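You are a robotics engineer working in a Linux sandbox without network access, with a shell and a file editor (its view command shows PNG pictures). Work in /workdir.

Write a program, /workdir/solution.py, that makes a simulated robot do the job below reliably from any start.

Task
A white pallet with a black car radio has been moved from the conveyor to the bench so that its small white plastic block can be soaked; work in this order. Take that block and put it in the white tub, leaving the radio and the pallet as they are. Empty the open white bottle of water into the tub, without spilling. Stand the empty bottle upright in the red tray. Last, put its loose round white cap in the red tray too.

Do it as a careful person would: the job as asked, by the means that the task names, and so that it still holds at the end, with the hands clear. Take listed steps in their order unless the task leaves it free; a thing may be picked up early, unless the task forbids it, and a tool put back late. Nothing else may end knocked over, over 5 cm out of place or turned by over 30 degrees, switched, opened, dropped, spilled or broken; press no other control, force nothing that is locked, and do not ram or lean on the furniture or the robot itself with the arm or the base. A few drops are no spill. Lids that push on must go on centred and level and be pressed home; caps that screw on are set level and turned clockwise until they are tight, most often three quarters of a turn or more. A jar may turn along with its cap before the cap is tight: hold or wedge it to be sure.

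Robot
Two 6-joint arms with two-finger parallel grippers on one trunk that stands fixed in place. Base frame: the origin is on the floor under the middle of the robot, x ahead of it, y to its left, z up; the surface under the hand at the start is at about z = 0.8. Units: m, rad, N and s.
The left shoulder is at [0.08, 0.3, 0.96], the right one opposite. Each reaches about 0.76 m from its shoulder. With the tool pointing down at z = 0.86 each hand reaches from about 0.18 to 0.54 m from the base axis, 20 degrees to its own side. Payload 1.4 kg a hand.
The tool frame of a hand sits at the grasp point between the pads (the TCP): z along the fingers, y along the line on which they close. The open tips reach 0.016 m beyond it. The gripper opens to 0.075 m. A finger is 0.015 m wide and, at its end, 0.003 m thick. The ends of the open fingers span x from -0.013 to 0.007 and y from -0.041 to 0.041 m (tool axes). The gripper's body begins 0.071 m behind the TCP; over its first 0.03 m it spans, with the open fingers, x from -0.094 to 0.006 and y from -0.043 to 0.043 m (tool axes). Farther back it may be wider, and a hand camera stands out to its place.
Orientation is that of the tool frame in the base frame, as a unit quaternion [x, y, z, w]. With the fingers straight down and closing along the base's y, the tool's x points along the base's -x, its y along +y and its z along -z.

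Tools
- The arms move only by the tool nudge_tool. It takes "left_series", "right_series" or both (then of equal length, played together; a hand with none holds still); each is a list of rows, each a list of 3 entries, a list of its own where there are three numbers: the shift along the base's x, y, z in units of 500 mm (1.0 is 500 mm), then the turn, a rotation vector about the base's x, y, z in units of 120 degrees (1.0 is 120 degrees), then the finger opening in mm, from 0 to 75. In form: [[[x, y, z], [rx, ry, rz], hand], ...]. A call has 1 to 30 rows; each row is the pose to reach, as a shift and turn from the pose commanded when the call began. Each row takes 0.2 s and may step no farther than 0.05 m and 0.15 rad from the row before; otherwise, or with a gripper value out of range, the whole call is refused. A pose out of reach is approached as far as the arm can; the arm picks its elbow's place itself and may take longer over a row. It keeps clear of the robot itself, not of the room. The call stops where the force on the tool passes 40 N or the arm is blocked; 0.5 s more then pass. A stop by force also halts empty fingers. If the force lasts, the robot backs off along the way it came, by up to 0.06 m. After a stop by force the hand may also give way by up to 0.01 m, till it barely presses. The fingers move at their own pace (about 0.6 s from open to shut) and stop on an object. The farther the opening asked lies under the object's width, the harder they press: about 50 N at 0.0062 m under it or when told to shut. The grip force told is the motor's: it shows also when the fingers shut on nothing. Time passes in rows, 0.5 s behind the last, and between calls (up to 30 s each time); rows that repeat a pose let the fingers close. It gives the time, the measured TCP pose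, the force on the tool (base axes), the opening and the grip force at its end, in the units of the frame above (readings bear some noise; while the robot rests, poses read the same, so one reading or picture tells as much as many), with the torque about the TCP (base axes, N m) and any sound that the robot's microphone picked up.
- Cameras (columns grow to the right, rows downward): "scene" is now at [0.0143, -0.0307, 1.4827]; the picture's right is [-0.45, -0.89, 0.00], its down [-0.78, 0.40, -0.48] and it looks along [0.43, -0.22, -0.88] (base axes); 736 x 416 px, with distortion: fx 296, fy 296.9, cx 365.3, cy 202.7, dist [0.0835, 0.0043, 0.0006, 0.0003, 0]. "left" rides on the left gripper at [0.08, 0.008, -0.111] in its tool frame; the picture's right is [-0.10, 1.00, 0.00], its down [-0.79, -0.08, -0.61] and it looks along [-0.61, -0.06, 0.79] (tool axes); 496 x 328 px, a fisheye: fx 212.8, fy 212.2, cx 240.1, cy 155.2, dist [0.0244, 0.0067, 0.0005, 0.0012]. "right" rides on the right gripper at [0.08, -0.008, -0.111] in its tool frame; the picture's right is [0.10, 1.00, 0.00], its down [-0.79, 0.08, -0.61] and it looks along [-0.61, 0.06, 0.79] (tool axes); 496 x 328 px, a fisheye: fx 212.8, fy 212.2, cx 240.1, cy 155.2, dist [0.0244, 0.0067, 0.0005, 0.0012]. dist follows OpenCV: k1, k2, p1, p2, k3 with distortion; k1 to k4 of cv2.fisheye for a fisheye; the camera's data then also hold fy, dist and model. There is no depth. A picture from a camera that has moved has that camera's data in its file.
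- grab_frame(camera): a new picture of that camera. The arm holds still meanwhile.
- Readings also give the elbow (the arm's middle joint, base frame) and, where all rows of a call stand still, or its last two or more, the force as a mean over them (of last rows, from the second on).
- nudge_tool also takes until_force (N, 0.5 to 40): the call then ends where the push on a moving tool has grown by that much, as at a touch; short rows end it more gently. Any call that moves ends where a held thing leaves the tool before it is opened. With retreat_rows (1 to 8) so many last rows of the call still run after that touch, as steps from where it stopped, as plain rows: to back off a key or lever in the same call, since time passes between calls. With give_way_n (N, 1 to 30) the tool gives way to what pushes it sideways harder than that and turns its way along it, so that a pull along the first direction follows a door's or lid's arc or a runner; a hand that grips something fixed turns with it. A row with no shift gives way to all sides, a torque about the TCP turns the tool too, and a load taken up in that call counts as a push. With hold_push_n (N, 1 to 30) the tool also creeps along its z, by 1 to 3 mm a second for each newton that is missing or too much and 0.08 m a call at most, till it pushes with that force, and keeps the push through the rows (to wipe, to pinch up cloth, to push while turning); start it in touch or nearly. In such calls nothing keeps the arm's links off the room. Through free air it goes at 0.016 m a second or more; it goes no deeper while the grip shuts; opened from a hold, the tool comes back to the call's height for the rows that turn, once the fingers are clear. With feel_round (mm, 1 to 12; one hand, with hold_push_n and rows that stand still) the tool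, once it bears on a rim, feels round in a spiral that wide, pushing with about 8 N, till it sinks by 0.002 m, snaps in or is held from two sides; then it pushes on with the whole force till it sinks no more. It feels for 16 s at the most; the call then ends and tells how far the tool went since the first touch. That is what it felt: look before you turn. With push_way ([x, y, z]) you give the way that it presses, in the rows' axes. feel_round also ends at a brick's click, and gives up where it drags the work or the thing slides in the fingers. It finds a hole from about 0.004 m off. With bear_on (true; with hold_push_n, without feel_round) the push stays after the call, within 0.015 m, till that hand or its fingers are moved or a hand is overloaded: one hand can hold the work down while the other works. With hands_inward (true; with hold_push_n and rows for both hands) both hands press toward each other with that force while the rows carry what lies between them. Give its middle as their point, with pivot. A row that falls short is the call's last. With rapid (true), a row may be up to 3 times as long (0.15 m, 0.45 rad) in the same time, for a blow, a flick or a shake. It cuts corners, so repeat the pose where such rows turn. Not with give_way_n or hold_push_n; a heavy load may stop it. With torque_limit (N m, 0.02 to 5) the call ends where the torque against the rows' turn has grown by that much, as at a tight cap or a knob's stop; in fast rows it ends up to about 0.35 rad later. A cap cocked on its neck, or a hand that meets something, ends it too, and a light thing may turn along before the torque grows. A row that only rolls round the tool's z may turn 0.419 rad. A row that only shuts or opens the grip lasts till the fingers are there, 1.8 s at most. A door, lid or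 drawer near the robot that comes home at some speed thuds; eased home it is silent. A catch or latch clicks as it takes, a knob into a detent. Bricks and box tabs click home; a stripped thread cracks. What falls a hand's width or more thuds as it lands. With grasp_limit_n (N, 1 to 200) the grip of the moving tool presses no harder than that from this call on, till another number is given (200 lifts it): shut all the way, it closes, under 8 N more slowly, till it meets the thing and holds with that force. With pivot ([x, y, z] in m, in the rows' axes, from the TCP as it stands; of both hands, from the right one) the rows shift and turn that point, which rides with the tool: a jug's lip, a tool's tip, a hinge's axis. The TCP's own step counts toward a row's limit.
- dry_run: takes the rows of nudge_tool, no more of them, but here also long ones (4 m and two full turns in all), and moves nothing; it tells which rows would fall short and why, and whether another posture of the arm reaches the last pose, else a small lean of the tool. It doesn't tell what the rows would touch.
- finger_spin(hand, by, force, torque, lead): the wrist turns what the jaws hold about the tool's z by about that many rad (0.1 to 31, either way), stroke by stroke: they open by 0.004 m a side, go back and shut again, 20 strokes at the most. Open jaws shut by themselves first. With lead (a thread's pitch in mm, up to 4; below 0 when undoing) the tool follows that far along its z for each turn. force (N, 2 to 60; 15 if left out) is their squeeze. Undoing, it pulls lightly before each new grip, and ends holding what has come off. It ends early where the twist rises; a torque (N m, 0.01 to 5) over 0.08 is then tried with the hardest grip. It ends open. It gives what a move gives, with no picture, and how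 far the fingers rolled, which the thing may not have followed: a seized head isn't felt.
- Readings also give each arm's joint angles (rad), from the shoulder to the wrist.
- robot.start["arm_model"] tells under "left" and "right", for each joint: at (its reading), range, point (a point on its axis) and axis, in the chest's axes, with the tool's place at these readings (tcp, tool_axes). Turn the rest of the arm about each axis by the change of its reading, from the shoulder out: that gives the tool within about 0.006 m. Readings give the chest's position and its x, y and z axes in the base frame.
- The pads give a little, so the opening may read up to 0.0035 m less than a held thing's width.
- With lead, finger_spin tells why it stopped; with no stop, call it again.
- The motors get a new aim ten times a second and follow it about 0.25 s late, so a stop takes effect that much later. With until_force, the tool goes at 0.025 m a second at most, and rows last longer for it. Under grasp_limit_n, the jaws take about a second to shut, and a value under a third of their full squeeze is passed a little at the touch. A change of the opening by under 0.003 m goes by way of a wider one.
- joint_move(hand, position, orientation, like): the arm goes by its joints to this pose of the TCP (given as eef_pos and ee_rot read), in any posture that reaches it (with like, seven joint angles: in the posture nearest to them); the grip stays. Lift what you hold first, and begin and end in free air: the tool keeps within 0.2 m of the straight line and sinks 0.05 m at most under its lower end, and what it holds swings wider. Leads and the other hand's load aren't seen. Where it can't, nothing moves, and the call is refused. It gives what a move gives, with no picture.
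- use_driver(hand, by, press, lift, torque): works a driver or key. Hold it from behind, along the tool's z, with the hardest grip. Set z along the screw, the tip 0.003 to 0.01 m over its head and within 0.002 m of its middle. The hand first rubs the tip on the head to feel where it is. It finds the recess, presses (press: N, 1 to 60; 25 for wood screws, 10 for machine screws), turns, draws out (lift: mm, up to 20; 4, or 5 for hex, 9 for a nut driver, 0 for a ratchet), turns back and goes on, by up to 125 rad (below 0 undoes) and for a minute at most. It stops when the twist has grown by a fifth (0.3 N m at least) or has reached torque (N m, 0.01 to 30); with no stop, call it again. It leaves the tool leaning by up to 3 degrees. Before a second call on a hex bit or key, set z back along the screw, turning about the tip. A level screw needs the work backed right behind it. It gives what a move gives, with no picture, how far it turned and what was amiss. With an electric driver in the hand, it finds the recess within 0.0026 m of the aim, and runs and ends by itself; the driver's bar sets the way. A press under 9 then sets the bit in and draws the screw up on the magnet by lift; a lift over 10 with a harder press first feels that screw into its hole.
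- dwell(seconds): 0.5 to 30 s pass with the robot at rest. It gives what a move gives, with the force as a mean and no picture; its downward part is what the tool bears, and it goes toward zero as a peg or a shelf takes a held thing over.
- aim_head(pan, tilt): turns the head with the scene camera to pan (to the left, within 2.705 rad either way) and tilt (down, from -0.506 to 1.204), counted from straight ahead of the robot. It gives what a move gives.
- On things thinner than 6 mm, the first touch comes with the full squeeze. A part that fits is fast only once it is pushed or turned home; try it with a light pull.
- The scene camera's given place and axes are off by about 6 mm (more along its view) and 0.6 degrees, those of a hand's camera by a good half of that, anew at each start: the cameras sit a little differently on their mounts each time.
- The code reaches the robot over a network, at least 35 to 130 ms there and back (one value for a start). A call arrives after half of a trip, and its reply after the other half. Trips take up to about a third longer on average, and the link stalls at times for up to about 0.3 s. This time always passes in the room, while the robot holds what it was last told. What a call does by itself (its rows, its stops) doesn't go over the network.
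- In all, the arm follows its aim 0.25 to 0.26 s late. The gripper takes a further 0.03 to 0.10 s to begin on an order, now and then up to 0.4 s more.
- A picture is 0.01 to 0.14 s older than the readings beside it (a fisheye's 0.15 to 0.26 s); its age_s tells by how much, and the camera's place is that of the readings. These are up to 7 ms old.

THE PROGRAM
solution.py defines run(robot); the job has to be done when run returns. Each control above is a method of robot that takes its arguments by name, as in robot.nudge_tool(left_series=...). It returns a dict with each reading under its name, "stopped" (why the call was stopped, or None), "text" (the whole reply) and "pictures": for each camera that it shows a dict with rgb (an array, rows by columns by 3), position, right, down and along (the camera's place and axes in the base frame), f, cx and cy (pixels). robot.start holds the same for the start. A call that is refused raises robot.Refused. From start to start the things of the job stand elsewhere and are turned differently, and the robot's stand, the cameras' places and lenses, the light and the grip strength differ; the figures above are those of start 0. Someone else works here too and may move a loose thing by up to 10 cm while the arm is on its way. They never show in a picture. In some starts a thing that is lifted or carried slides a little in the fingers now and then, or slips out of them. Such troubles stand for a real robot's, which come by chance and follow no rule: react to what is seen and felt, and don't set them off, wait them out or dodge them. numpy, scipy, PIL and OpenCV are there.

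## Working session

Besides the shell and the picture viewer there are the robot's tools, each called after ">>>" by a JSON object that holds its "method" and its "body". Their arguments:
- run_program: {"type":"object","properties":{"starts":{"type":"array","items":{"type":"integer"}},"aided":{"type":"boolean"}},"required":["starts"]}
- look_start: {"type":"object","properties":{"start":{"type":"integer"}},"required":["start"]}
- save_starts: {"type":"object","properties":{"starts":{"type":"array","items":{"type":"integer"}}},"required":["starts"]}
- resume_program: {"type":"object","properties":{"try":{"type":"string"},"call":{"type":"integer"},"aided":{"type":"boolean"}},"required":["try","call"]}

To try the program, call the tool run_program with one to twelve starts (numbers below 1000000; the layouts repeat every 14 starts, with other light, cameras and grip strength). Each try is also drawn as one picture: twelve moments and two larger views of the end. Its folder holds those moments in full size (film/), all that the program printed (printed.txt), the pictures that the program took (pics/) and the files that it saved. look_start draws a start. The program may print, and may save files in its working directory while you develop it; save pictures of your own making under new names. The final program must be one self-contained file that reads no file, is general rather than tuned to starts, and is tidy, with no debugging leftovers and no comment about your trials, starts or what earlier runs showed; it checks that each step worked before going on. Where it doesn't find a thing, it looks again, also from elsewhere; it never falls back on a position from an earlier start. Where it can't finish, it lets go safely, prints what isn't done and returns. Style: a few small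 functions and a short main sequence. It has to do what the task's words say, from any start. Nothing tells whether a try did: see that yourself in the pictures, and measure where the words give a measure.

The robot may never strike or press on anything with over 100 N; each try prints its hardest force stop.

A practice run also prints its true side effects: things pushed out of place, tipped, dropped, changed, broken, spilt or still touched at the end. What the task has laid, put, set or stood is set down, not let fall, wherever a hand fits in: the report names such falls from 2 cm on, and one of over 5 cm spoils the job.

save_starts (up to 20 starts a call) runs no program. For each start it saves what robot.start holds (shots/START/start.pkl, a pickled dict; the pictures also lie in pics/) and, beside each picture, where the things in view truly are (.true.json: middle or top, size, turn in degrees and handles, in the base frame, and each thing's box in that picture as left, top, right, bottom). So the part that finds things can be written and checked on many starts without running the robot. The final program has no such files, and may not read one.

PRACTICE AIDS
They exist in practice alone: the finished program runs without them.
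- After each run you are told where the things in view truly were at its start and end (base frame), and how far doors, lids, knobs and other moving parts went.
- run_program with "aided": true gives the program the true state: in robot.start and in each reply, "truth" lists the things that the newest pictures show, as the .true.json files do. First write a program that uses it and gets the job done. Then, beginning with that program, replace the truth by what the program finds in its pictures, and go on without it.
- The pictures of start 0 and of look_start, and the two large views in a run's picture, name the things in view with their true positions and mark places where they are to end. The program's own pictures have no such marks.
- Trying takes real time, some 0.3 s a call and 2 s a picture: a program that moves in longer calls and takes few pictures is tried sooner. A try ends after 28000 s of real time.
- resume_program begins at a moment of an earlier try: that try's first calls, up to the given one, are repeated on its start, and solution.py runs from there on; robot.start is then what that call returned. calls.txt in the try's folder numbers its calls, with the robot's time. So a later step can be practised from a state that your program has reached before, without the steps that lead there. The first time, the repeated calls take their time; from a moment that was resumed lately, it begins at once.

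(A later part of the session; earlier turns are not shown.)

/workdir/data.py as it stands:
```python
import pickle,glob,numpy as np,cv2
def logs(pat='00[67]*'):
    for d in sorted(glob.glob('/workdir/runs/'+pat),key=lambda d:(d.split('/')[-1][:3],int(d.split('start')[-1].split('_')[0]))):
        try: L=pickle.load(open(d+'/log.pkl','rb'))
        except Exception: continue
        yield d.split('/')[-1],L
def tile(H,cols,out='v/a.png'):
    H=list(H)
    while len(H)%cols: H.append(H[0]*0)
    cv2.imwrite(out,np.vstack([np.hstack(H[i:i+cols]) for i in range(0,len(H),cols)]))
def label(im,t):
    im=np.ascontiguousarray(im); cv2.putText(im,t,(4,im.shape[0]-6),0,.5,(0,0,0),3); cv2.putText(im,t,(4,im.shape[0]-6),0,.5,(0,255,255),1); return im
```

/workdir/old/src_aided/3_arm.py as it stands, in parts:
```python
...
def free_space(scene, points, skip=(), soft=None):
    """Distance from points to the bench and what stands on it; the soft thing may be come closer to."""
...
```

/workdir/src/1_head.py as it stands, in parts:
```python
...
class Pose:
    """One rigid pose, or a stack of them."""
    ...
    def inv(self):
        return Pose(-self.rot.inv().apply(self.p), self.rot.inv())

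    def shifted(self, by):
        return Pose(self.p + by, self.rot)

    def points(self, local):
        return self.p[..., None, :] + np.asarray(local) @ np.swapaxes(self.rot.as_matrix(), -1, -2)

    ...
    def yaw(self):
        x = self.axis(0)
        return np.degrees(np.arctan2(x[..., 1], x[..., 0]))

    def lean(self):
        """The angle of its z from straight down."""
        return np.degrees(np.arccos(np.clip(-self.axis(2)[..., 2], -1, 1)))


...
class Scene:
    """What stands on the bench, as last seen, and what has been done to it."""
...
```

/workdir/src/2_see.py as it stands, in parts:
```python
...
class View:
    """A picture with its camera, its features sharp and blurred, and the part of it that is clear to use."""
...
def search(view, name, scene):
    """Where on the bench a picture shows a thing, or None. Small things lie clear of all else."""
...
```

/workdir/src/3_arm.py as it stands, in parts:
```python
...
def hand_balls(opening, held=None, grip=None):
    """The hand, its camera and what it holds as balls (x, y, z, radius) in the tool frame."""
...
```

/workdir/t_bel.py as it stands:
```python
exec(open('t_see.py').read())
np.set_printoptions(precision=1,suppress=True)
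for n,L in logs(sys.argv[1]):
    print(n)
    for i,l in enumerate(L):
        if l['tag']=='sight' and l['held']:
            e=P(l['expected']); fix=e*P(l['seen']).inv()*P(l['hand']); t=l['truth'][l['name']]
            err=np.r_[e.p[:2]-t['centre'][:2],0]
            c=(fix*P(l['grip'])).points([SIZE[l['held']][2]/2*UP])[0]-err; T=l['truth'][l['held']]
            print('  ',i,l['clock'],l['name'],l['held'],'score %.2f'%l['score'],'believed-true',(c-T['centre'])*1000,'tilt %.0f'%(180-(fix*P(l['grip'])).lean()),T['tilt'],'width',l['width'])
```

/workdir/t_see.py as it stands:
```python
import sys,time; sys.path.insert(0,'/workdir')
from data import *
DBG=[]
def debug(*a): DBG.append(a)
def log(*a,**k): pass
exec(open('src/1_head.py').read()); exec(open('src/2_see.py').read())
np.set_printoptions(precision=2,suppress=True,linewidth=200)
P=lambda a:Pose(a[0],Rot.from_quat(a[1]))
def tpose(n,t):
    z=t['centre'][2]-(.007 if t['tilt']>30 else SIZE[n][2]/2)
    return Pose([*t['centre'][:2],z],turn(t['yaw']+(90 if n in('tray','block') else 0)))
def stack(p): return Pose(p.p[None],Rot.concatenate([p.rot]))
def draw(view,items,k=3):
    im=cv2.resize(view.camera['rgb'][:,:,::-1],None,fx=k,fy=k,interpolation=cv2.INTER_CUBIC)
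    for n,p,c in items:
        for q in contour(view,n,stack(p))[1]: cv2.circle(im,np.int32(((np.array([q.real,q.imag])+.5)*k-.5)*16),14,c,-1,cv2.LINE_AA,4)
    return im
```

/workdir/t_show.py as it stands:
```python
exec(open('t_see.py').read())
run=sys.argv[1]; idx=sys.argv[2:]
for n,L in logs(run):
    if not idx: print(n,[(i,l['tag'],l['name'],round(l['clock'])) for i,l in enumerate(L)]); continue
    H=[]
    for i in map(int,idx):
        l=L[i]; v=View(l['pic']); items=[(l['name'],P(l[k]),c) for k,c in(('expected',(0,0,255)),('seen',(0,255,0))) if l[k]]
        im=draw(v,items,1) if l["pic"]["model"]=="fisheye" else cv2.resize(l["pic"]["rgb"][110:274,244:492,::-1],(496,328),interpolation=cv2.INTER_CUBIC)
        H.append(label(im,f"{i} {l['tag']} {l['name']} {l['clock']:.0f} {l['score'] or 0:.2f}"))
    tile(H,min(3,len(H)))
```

```bash
cd /workdir && awk -F'[][]' '$2>205 && $2<262' runs/011_start16/debug.txt | grep -v search | cut -c1-210; python3 t_show.py 011_start16 | cut -c1-1200
```

```text
  [210.8] survey {'tub': (array([0.473, 0.016]), 17), 'bottle': (array([ 0.486, -0.179]), 7), 'tray': (array([ 0.451, -0.19 ]), 81), 'cap': (array([0.467, 0.115]), 7), 'block': (array([0.482, 0.01 ]), -66)} sha
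  [210.8] take cap left merit 0.027 heading -85 lean 36
  [210.8] travel [0.05 0.05 0.05] [0.381 0.335 0.97 ]
  [226.8] sight cap 1.12 change [11.8  2.5  3.6] offset [18.4  7.2 10.1] twist [ 1.1 -2.2  3.7]
  [228.9] sight cap 1.13 change [-0.447  1.455 -0.383] offset [17.9  8.6  9.7] twist [ 1.1 -2.4  3.6]
  [231.4] sight cap 1.13 change [-0.588  1.004 -1.37 ] offset [17.3  9.7  8.4] twist [ 1.  -2.6  3.5]
  [234.0] reach [-1.156  0.946 -0.317]
  [236.2] closed [-0.056 -0.554 -0.517] 0.0285
  [237.5] reach [ -6.1   2.1 -14.1]
  [238.5] release merit 0.001 heading -97 lean 39
  [238.5] travel [0.05  0.016 0.016] [ 0.443 -0.016  0.91 ]
  [244.3] held 0.95 [-3.3 -0.6  2.6] [-0.2  4.6 -0. ]
  [244.3] sight tray 1.25 change [ 0.2  2.3 -6.6] offset [17.6 11.9  1.8] twist [ 3.1 -0.2  2.1]
  [248.3] reach [ 5.6 -6.8 11.8]
  [249.2] reach [ 8.1 -7.5  8.5]
  [250.6] foot [ 0.434 -0.145  0.836] [ 7.7 -9.7 26.5]
  [250.6] TROUBLE the cap does not come down
  [251.9] TRUTH bottle [0.458, -0.179, 0.878] -> [0.44, -0.157, 0.878] 1
  [251.9] TRUTH tray [0.434, -0.194, 0.827] -> [0.417, -0.172, 0.827] 0
  [251.9] reach [-20.2  23.3 -58.7]
  [253.5] TRUTH bottle [0.44, -0.157, 0.878] -> [0.446, -0.197, 0.88] 30
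  [253.5] travel [0.01 0.01 0.05] [0.361 0.219 0.976]
  [256.7] TRUTH bottle [0.446, -0.197, 0.88] -> [0.436, -0.172, 0.834] 90
  [256.7] reach [ 2.6 -5.6 12.9]
  [261.4] survey {'tub': (array([0.473, 0.016]), 17), 'bottle': (array([0.445, 0.009]), -3), 'tray': (array([ 0.44 , -0.169]), 91), 'block': (array([ 0.472, -0.226]), 27)} shade 0.2798771
  [261.4] release merit 0.018 heading -4 lean 41
  [261.4] travel [0.05  0.023 0.03 ] [0.255 0.187 0.976]
011_start16 [(0, 'survey', None, 8), (1, 'sight', 'block', 22), (2, 'sight', 'block', 25), (3, 'sight', 'block', 27), (4, 'final', 'block', 31), (5, 'sight', 'tub', 40), (6, 'released', None, 47), (7, 'survey', None, 56), (8, 'survey', None, 66), (9, 'sight', 'bottle', 80), (10, 'sight', 'bottle', 83), (11, 'sight', 'bottle', 86), (12, 'sight', 'bottle', 89), (13, 'final', 'bottle', 92), (14, 'sight', 'tub', 104), (15, 'sight', 'tub', 108), (16, 'sight', 'tub', 118), (17, 'pourscene', None, 118), (18, 'pouring', None, 128), (19, 'pouring', None, 137), (20, 'survey', None, 154), (21, 'survey', None, 162), (22, 'sight', 'tray', 175), (23, 'sight', 'tray', 178), (24, 'released', None, 193), (25, 'survey', None, 201), (26, 'survey', None, 211), (27, 'sight', 'cap', 227), (28, 'sight', 'cap', 229), (29, 'sight', 'cap', 231), (30, 'final', 'cap', 234), (31, 'sight', 'tray', 244), (32, 'survey', None, 261), (33, 'sight', 'tray', 278), (34, 'sight', 'tray', 281), (35, 'survey', None, 293), (36, 'sight', 'tray', 310), (37, 'survey', None, 328), (38, 'sight', 'tray', 345), (39, 'survey', None, 362), (40, 'sight', 'tray', 380), (41, 'survey', None, 397), (42, 'sight', 'tray', 413), (43, 'surv
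```

View /workdir/runs/011_start16/film.png

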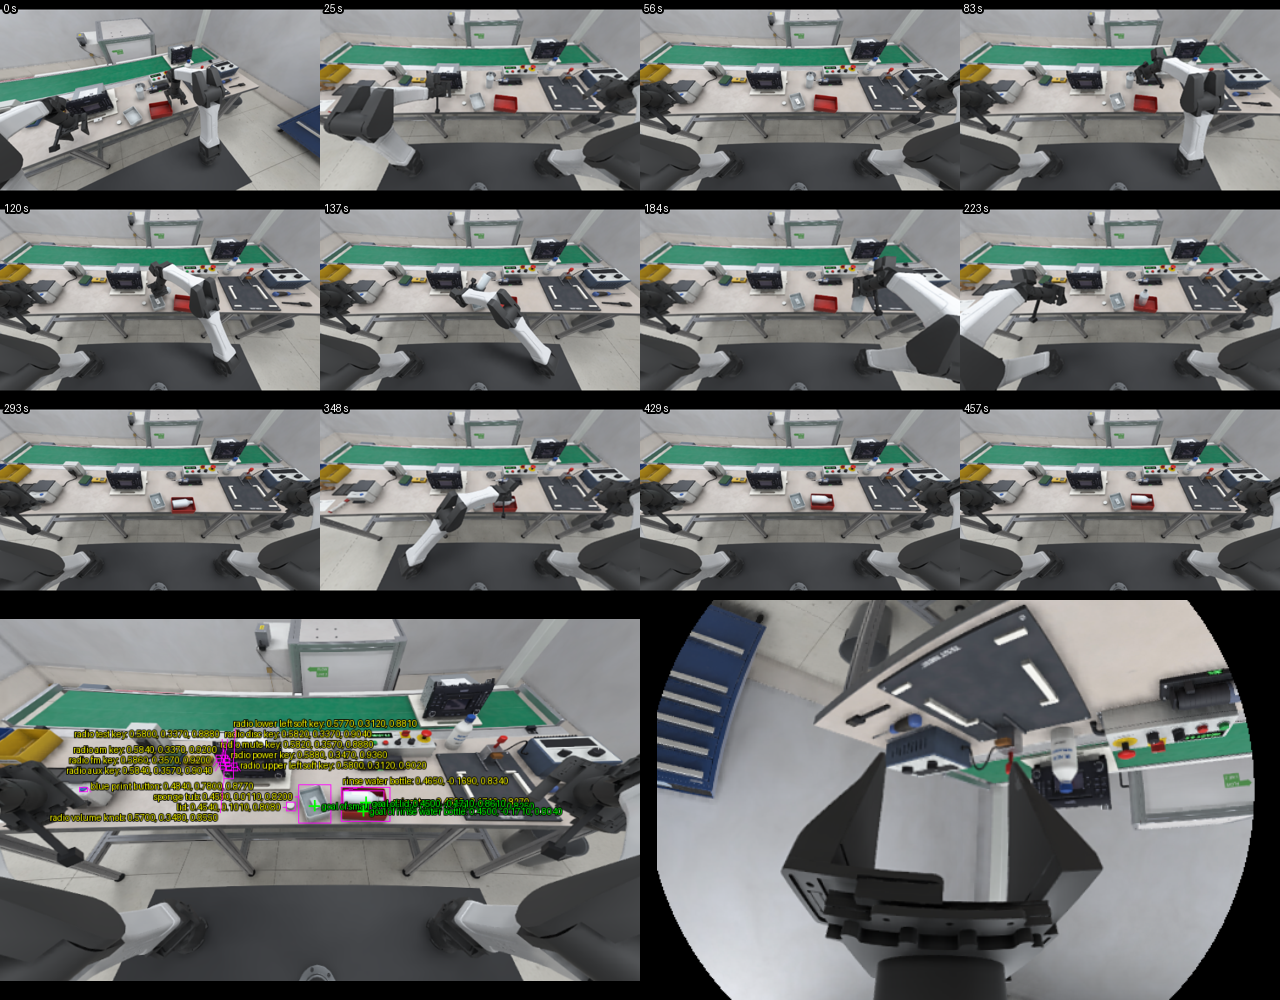

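```bash
cd /workdir && python3 t_bel.py '011_start16' | sed -n 1,9p; cat > t_c.py <<'E'
exec(open('t_see.py').read()); exec(open('src/3_arm.py').read())
np.set_printoptions(precision=1,suppress=True)
n,L=next(logs('011_start16')); l=L[31]
e=P(l['expected']); fix=e*P(l['seen']).inv()*P(l['hand']); grip=P(l['grip'])
S=Scene(); err=np.r_[e.p[:2]-l['truth']['tray']['centre'][:2],0]
S.things={k:tpose(k,l['truth'][k]).shifted(err) for k in('tub','tray','bottle')}; S.things['bottle'].p[2]=.804
print('err',err*1000,{k:(p.p*1000,p.yaw()) for k,p in S.things.items()})
foot=np.array([0.434,-0.145,0.836]); h=Pose(foot-fix.rot.apply(grip.p),fix.rot)
B=hand_balls(.0285,'cap',grip); pts=h.points(B[:,:3])
for k in S.things:
    T=Scene(); T.things={k:S.things[k]}; g=T.free_space(pts,bench=1)-B[:,3]
    for i in np.argsort(g)[:3]: print(k,'%.1f'%(g[i]*1000),B[i]*1000,pts[i]*1000)
print(S.things['tray'].inv().points([foot])*1000, S.things['tray'].inv().points([S.things['bottle'].p])*1000)
E
python3 t_c.py; python3 t_show.py 011_start16 22 23 24 31 25 32
```

```text
011_start16
   5 40.1 tub block score 1.01 believed-true [ 1.9 -1.1  2.4] tilt 14 12 width 0.0495
   14 104.5 tub bottle score 1.02 believed-true [ 0.8 -6.6  8.1] tilt 39 38 width 0.0575
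   15 108.5 tub bottle score 1.07 believed-true [ 0.2 -5.5  7. ] tilt 38 38 width 0.0575
   16 117.5 tub bottle score 0.46 believed-true [  2.6 -10.1   9. ] tilt 54 53 width 0.0575
   22 174.6 tray bottle score 1.26 believed-true [-4.8 -5.4  5.2] tilt 33 32 width 0.057
   23 178.5 tray bottle score 1.28 believed-true [-7.1 -2.8 10.2] tilt 32 30 width 0.057
   31 244.3 tray cap score 1.25 believed-true [-0.8  4.7  2.3] tilt 11 10 width 0.0285
   33 278.0 tray cap score 1.14 believed-true [-2.3 -0.7  2.2] tilt 5 4 width 0.0283
err [17.3  3.8  0. ] {'tub': (array([476.3,  14.8, 800. ]), np.float64(-163.0)), 'tray': (array([ 451.3, -190.2,  799.5]), np.float64(-99.00000000000003)), 'bottle': (array([ 475.3, -175.2,  804. ]), np.float64(0.0))}
tub 43.7 [  87.    0. -121.   22.] [440.7  -3.2 902. ]
tub 68.7 [  60.    0. -122.   10.] [435.5 -24.4 918. ]
tub 80.6 [ -6.  -26.2 -52.   13. ] [ 401.7 -115.1  893.9]
tray -1.4 [  1.  -19.2 -10.    6. ] [ 412.6 -134.7  857.1]
tray 1.2 [-14.  -18.2   0.    5. ] [ 411.4 -152.7  857.5]
tray 1.7 [  2.  -18.2   0.    5. ] [ 414.5 -139.8  848.5]
bottle -12.1 [-47.   23.2 -35.   10. ] [ 443.4 -163.8  911.2]
bottle -8.8 [-34.   20.2 -20.    7. ] [ 444.  -161.7  891.3]
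bottle -7.8 [-22.   19.2 -10.    6. ] [ 445.9 -157.8  876.3]
[[-42.  -24.2  36.5]] [[-18.6  21.4   4.5]]
```

View /workdir/v/a.png

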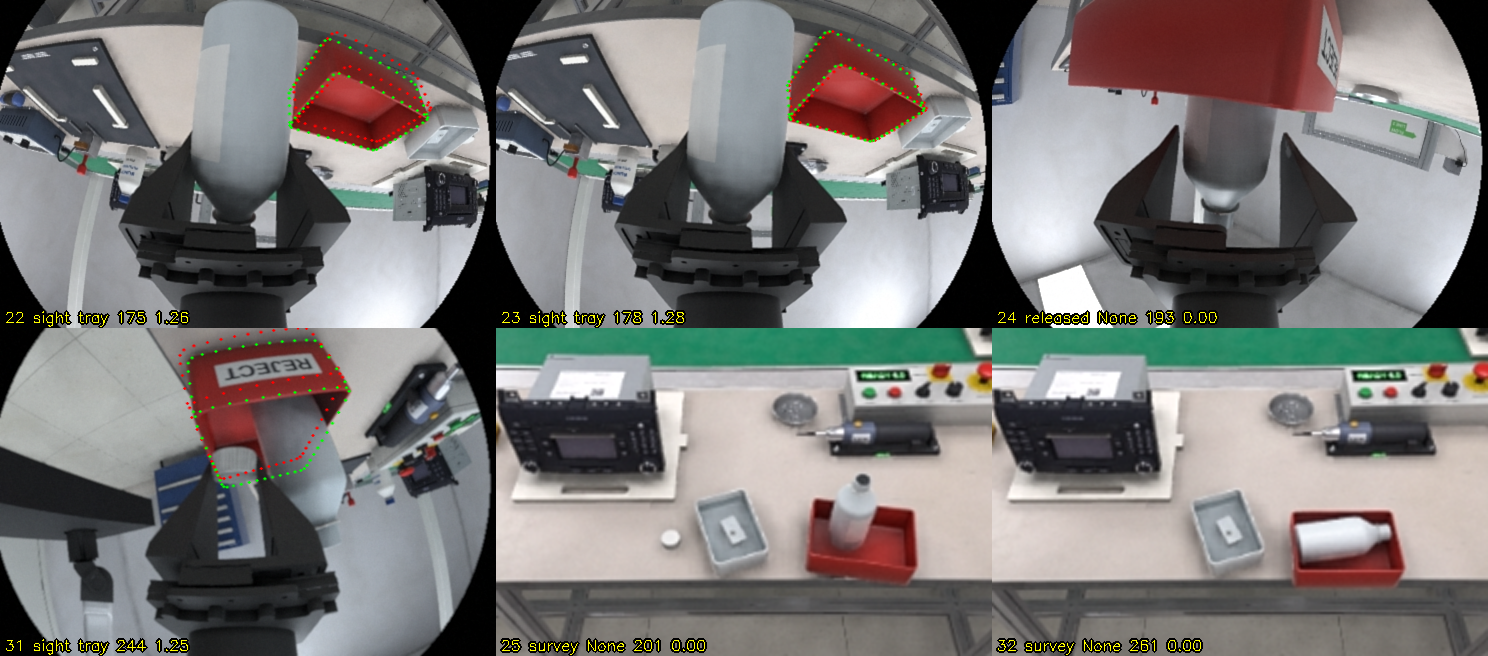

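```bash
cd /workdir && cat > t_st.py <<'E'
exec(open('t_see.py').read()); import re
np.set_printoptions(precision=0,suppress=True)
for n,L in logs(sys.argv[1]):
    k=[i for i,l in enumerate(L) if l['tag']=='sight' and l['name']=='tray' and l['held']=='bottle']
    if not k: continue
    l=L[k[-1]]; tray=P(l['expected']); r=[x for x in L[k[-1]:] if x['tag']=='released'][0]; s=[x for x in L[k[-1]:] if x['tag']=='survey'][0]
    bel=(P(r['hand'])*P(r['grip'])); loc=lambda p:tray.inv().points([p])[0][:2]*1000
    err=np.r_[tray.p[:2]-s['truth']['tray']['centre'][:2],0]; true=np.array(s['truth']['bottle']['centre'])+err
    S=Scene(); v=View(s['pic']); b=search(v,'bottle',S); t=search(v,'tray',S)
    pre=np.array(r['truth']['bottle']['centre'])+err
    print(n,'believed',loc(bel.p),'released',loc(pre),'t',r['truth']['bottle']['tilt'],'true',loc(true),'true-believed(base)',(true-bel.p)[:2]*1000,'survey-true(base)',(b.p-t.p-true+tray.p)[:2]*1000,'look h%.0f stand h%.0f'%((P(l['hand'])*P(l['grip'])).yaw(),bel.yaw()),'tilt %.0f'%(180-bel.lean()))
E
OMP_NUM_THREADS=1 python3 t_st.py '0[01][081]*'; awk -F'[][]' '$2>205 && $2<240' runs/011_start20/debug.txt | grep -v "search\|survey" | cut -c1-190; python3 t_show.py 011_start20 | tr ')' '\n' | grep cap | tr '\n' ' '; grep "pour\|out of reach" runs/011_start17/debug.txt | cut -c1-260 | sed -n '1,3p;7,9p'
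```

```text
008_start0 believed [-31.   8.] released [-44.  -3.] t 0 true [-44.  -3.] true-believed(base) [17.  3.] survey-true(base) [ 2. -2.] look h1 stand h-0 tilt 0
008_start11 believed [-30.   7.] released [-37.  -0.] t 0 true [-35.   7.] true-believed(base) [ 1. -5.] survey-true(base) [ 3. -1.] look h-19 stand h55 tilt 0
010_start0 believed [-32.   3.] released [-27. -13.] t 0 true [-27. -13.] true-believed(base) [ 4. 17.] survey-true(base) [ 2. -1.] look h0 stand h80 tilt 1
010_start11 believed [-34.  -9.] released [-32. -16.] t 0 true [-32. -16.] true-believed(base) [7. 4.] survey-true(base) [ 3. -1.] look h-20 stand h50 tilt 0
010_start15 believed [37. -6.] released [42.  3.] t 0 true [35. -1.] true-believed(base) [-2.  5.] survey-true(base) [ 2. -1.] look h30 stand h56 tilt 1
011_start16 believed [32.  3.] released [ 19. -21.] t 0 true [ 19. -21.] true-believed(base) [ 22. -17.] survey-true(base) [10. -4.] look h-0 stand h-45 tilt 2
011_start17 believed [33. -9.] released [47. -8.] t 0 true [47. -8.] true-believed(base) [-1. 14.] survey-true(base) [ 8. -6.] look h-20 stand h-30 tilt 1
011_start18 believed [36.  7.] released [40. 13.] t 0 true [40. 13.] true-believed(base) [2. 6.] survey-true(base) [-0. -1.] look h-10 stand h45 tilt 1
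011_start19 believed [-41.  -1.] released [-46.  -6.] t 0 true [-46.  -6.] true-believed(base) [7. 0.] survey-true(base) [ 4. -2.] look h-30 stand h-10 tilt 2
011_start20 believed [36. -7.] released [45. -4.] t 0 true [45. -4.] true-believed(base) [6. 7.] survey-true(base) [ 2. -0.] look h30 stand h71 tilt 1
011_start21 believed [-29.   6.] released [-33. -14.] t 0 true [-32. -13.] true-believed(base) [18.  5.] survey-true(base) [ 4. -4.] look h-51 stand h55 tilt 1
  [208.2] take cap right merit 0.022 heading 100 lean 27
  [208.2] travel [0.05  0.047 0.047] [ 0.293 -0.227  0.975]
  [224.0] sight cap 1.25 change [ 4.6 -7.6 -5.3] offset [ -1.9 -19.9  -1.2] twist [-0.9  0.9  4.7]
  [226.2] sight cap 1.33 change [ 0.1 -2.1  1.5] offset [ -1.9 -22.    0.3] twist [-0.9  0.9  4.6]
  [228.7] sight cap 0.79 change [ 2.1 -8.7  1.9] offset [  0.2 -30.7   2.2] twist [-0.9 -0.4  4.3]
  [230.8] sight cap 0.72 change [-0.  -1.2  2.1] offset [  0.2 -31.9   4.3] twist [-0.2 -0.9  4.3]
  [233.3] reach [ 0.1 -3.8  6.4]
  [234.2] reach [ 0.6 -3.   6.5]
  [236.8] TRUTH cap [0.4, 0.11, 0.808] -> [0.406, 0.099, 0.808] 0
  [236.8] closed [6.5 4.4 5.5] 0.0
  [236.8] TROUBLE the cap is not in the fingers
, (26, 'sight', 'cap', 224 , (27, 'sight', 'cap', 226 , (28, 'sight', 'cap', 229 , (29, 'sight', 'cap', 231 , (30, 'final', 'cap', 234 , (33, 'sight', 'cap', 264 , (34, 'sight', 'cap', 266 , (35, 'sight', 'cap', 269 , (36, 'final', 'cap', 271   [114.2] pour -50.0 45 [0.15 0.12 0.11 0.1  0.1  0.11 0.11 0.12 0.14 0.13] 0.24373364604606085
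  [139.6] nudge_tool ["right hand out of reach, approached as far as the arm can: row 2 (row 2: the arm can't take that pose from this posture; short by 0.008 m and 0.017 rad)"]
  [141.0] nudge_tool ["right hand out of reach, approached as far as the arm can: row 4 (row 4: the arm can't take that pose from this posture; short by 0.004 m and 0.017 rad)"]
  [148.0] nudge_tool ["right hand out of reach, approached as far as the arm can: row 1 (row 1: the arm can't take that pose from this posture; short by 0.015 m and 0.017 rad)"]
  [149.5] nudge_tool ["right hand out of reach, approached as far as the arm can: row 1 (row 1: the arm can't take that pose from this posture; short by 0.026 m and 0.087 rad)"]
```

```bash
cd /workdir && python3 t_show.py 011_start20 27 28 29 30 35 36; grep -n "reach\|pour\|entry" runs/011_start17/debug.txt | awk -F'[][]' '$2>113 && $2<156' | cut -c1-200
```

```text
57:  [114.2] pour -50.0 45 [0.15 0.12 0.11 0.1  0.1  0.11 0.11 0.12 0.14 0.13] 0.24373364604606085
59:  [123.0] reach [ 0.2  0.3 -5.2]
61:  [123.0] entry 1.09 [-0.9 -7.3 -2.3]
62:  [139.6] nudge_tool ["right hand out of reach, approached as far as the arm can: row 2 (row 2: the arm can't take that pose from this posture; short by 0.008 m and 0.017 rad)"]
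63:  [141.0] nudge_tool ["right hand out of reach, approached as far as the arm can: row 4 (row 4: the arm can't take that pose from this posture; short by 0.004 m and 0.017 rad)"]
64:  [145.4] nudge_tool ["right hand out of reach, approached as far as the arm can: row 1 (row 1: the arm can't take that pose from this posture; short by 0.003 m and 0.035 rad)"]
66:  [146.4] nudge_tool ["right hand out of reach, approached as far as the arm can: row 2 (row 2: the arm can't take that pose from this posture; short by 0.017 m and 0.0 rad)"]
67:  [146.4] reach [ -1.6   0.2 -32.8]
68:  [147.2] nudge_tool ["right hand out of reach, approached as far as the arm can: row 1 (row 1: the arm can't take that pose from this posture; short by 0.006 m and 0.0 rad)"]
69:  [147.2] reach [ -2.1   0.7 -21.3]
70:  [148.0] nudge_tool ["right hand out of reach, approached as far as the arm can: row 1 (row 1: the arm can't take that pose from this posture; short by 0.015 m and 0.017 rad)"]
71:  [148.0] reach [ -2.3  -0.4 -14.4]
72:  [149.5] nudge_tool ["right hand out of reach, approached as far as the arm can: row 1 (row 1: the arm can't take that pose from this posture; short by 0.026 m and 0.087 rad)"]
73:  [149.5] reach [131.9 269.9 -20.1]
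```

View /workdir/v/a.png

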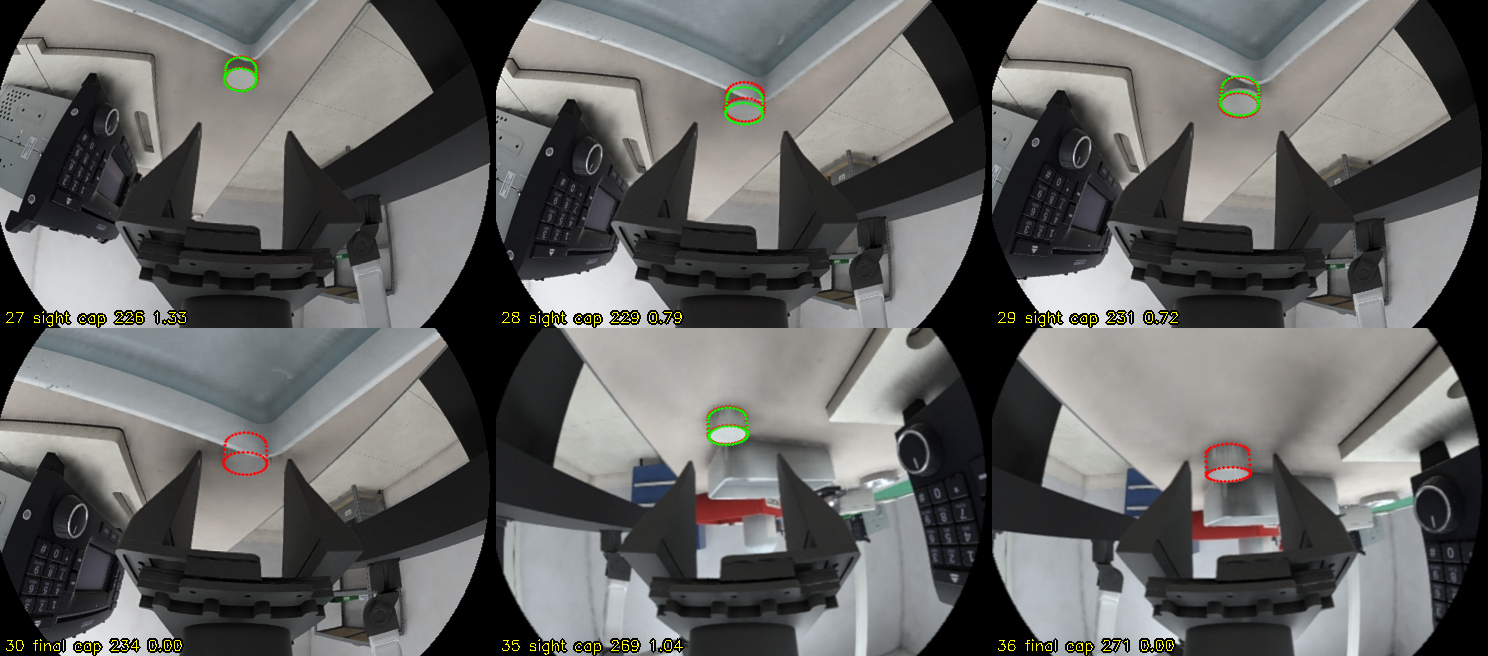

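```bash
cd /workdir && awk -F'[][]' '$2>143 && $2<160' runs/011_start17/debug.txt | grep -v "search" | cut -c1-170 | sed -n '1,2p;10,22p'; grep -h "entry\|pour " runs/01[01]_*/debug.txt | cut -c1-130; cat > t_e.py <<'E'
exec(open('t_see.py').read())
H=[]
for n,L in logs('011*'):
    k=[i for i,l in enumerate(L) if l['tag']=='pourscene'][0]; l=L[k-1]; v=View(l['pic'])
    H.append(label(draw(v,[('tub',P(l['expected']),(0,0,255)),('tub',P(l['seen']),(0,255,0))],1),f"{n} {l['score']:.2f}"))
tile(H,3)
E
python3 t_e.py
```

```text
  [145.4] nudge_tool ["right hand out of reach, approached as far as the arm can: row 1 (row 1: the arm can't take that pose from this posture; short by 0.003 m and 0.035
  [145.4] travel [0.024 0.024 0.05 ] [ 0.42  -0.306  1.026]
  [149.5] reach [131.9 269.9 -20.1]
  [155.9] survey {'tub': (array([ 0.592, -0.076]), 6), 'tray': (array([ 0.518, -0.295]), 91), 'cap': (array([0.46 , 0.005]), -1), 'block': (array([ 0.615, -0.082]), 125)}
  [141.0] pour 110.0 -35 [0.15 0.12 0.11 0.1  0.1  0.1  0.1  0.11 0.12 0.17] 0.16999999999999998
  [150.7] entry 0.91 [3.9 0.7 9.7]
  [179.7] pour -40.0 45 [0.16 0.13 0.12 0.11 0.1  0.1  0.11 0.11 0.11 0.12] 0.15999999999999998
  [188.9] entry 1.17 [ 3.   6.8 -1.7]
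  [105.4] pour -30.0 45 [0.16 0.13 0.11 0.1  0.1  0.1  0.1  0.1  0.1  0.1 ] 0.15999999999999998
  [115.8] entry 1.04 [-13.4   4.2   1.2]
  [108.5] pour 130.0 -15 [0.15 0.13 0.11 0.1  0.1  0.1  0.1  0.1  0.11 0.11] 0.14999999999999997
  [117.5] entry 0.46 [-0.  -2.5  1.3]
  [114.2] pour -50.0 45 [0.15 0.12 0.11 0.1  0.1  0.11 0.11 0.12 0.14 0.13] 0.24373364604606085
  [123.0] entry 1.09 [-0.9 -7.3 -2.3]
  [105.2] pour -70.0 15 [0.16 0.13 0.11 0.11 0.1  0.11 0.11 0.12 0.12 0.13] 0.1763227385338376
  [114.7] entry 0.5 [ 4.3 40.4  2. ]
  [116.4] pour -60.0 15 [0.15 0.12 0.11 0.1  0.1  0.1  0.1  0.11 0.11 0.12] 0.14999999999999997
  [125.9] entry 0.85 [3.  3.7 2.8]
  [106.1] pour -30.0 35 [0.16 0.13 0.11 0.1  0.1  0.1  0.1  0.1  0.1  0.1 ] 0.15999999999999998
  [115.4] entry 1.21 [-1.   5.9  2.1]
  [103.4] pour 120.0 -25 [0.15 0.12 0.11 0.1  0.1  0.1  0.1  0.1  0.1  0.1 ] 0.1527931166197328
  [115.0] entry 0.88 [27.5 -1.3  4.6]
```

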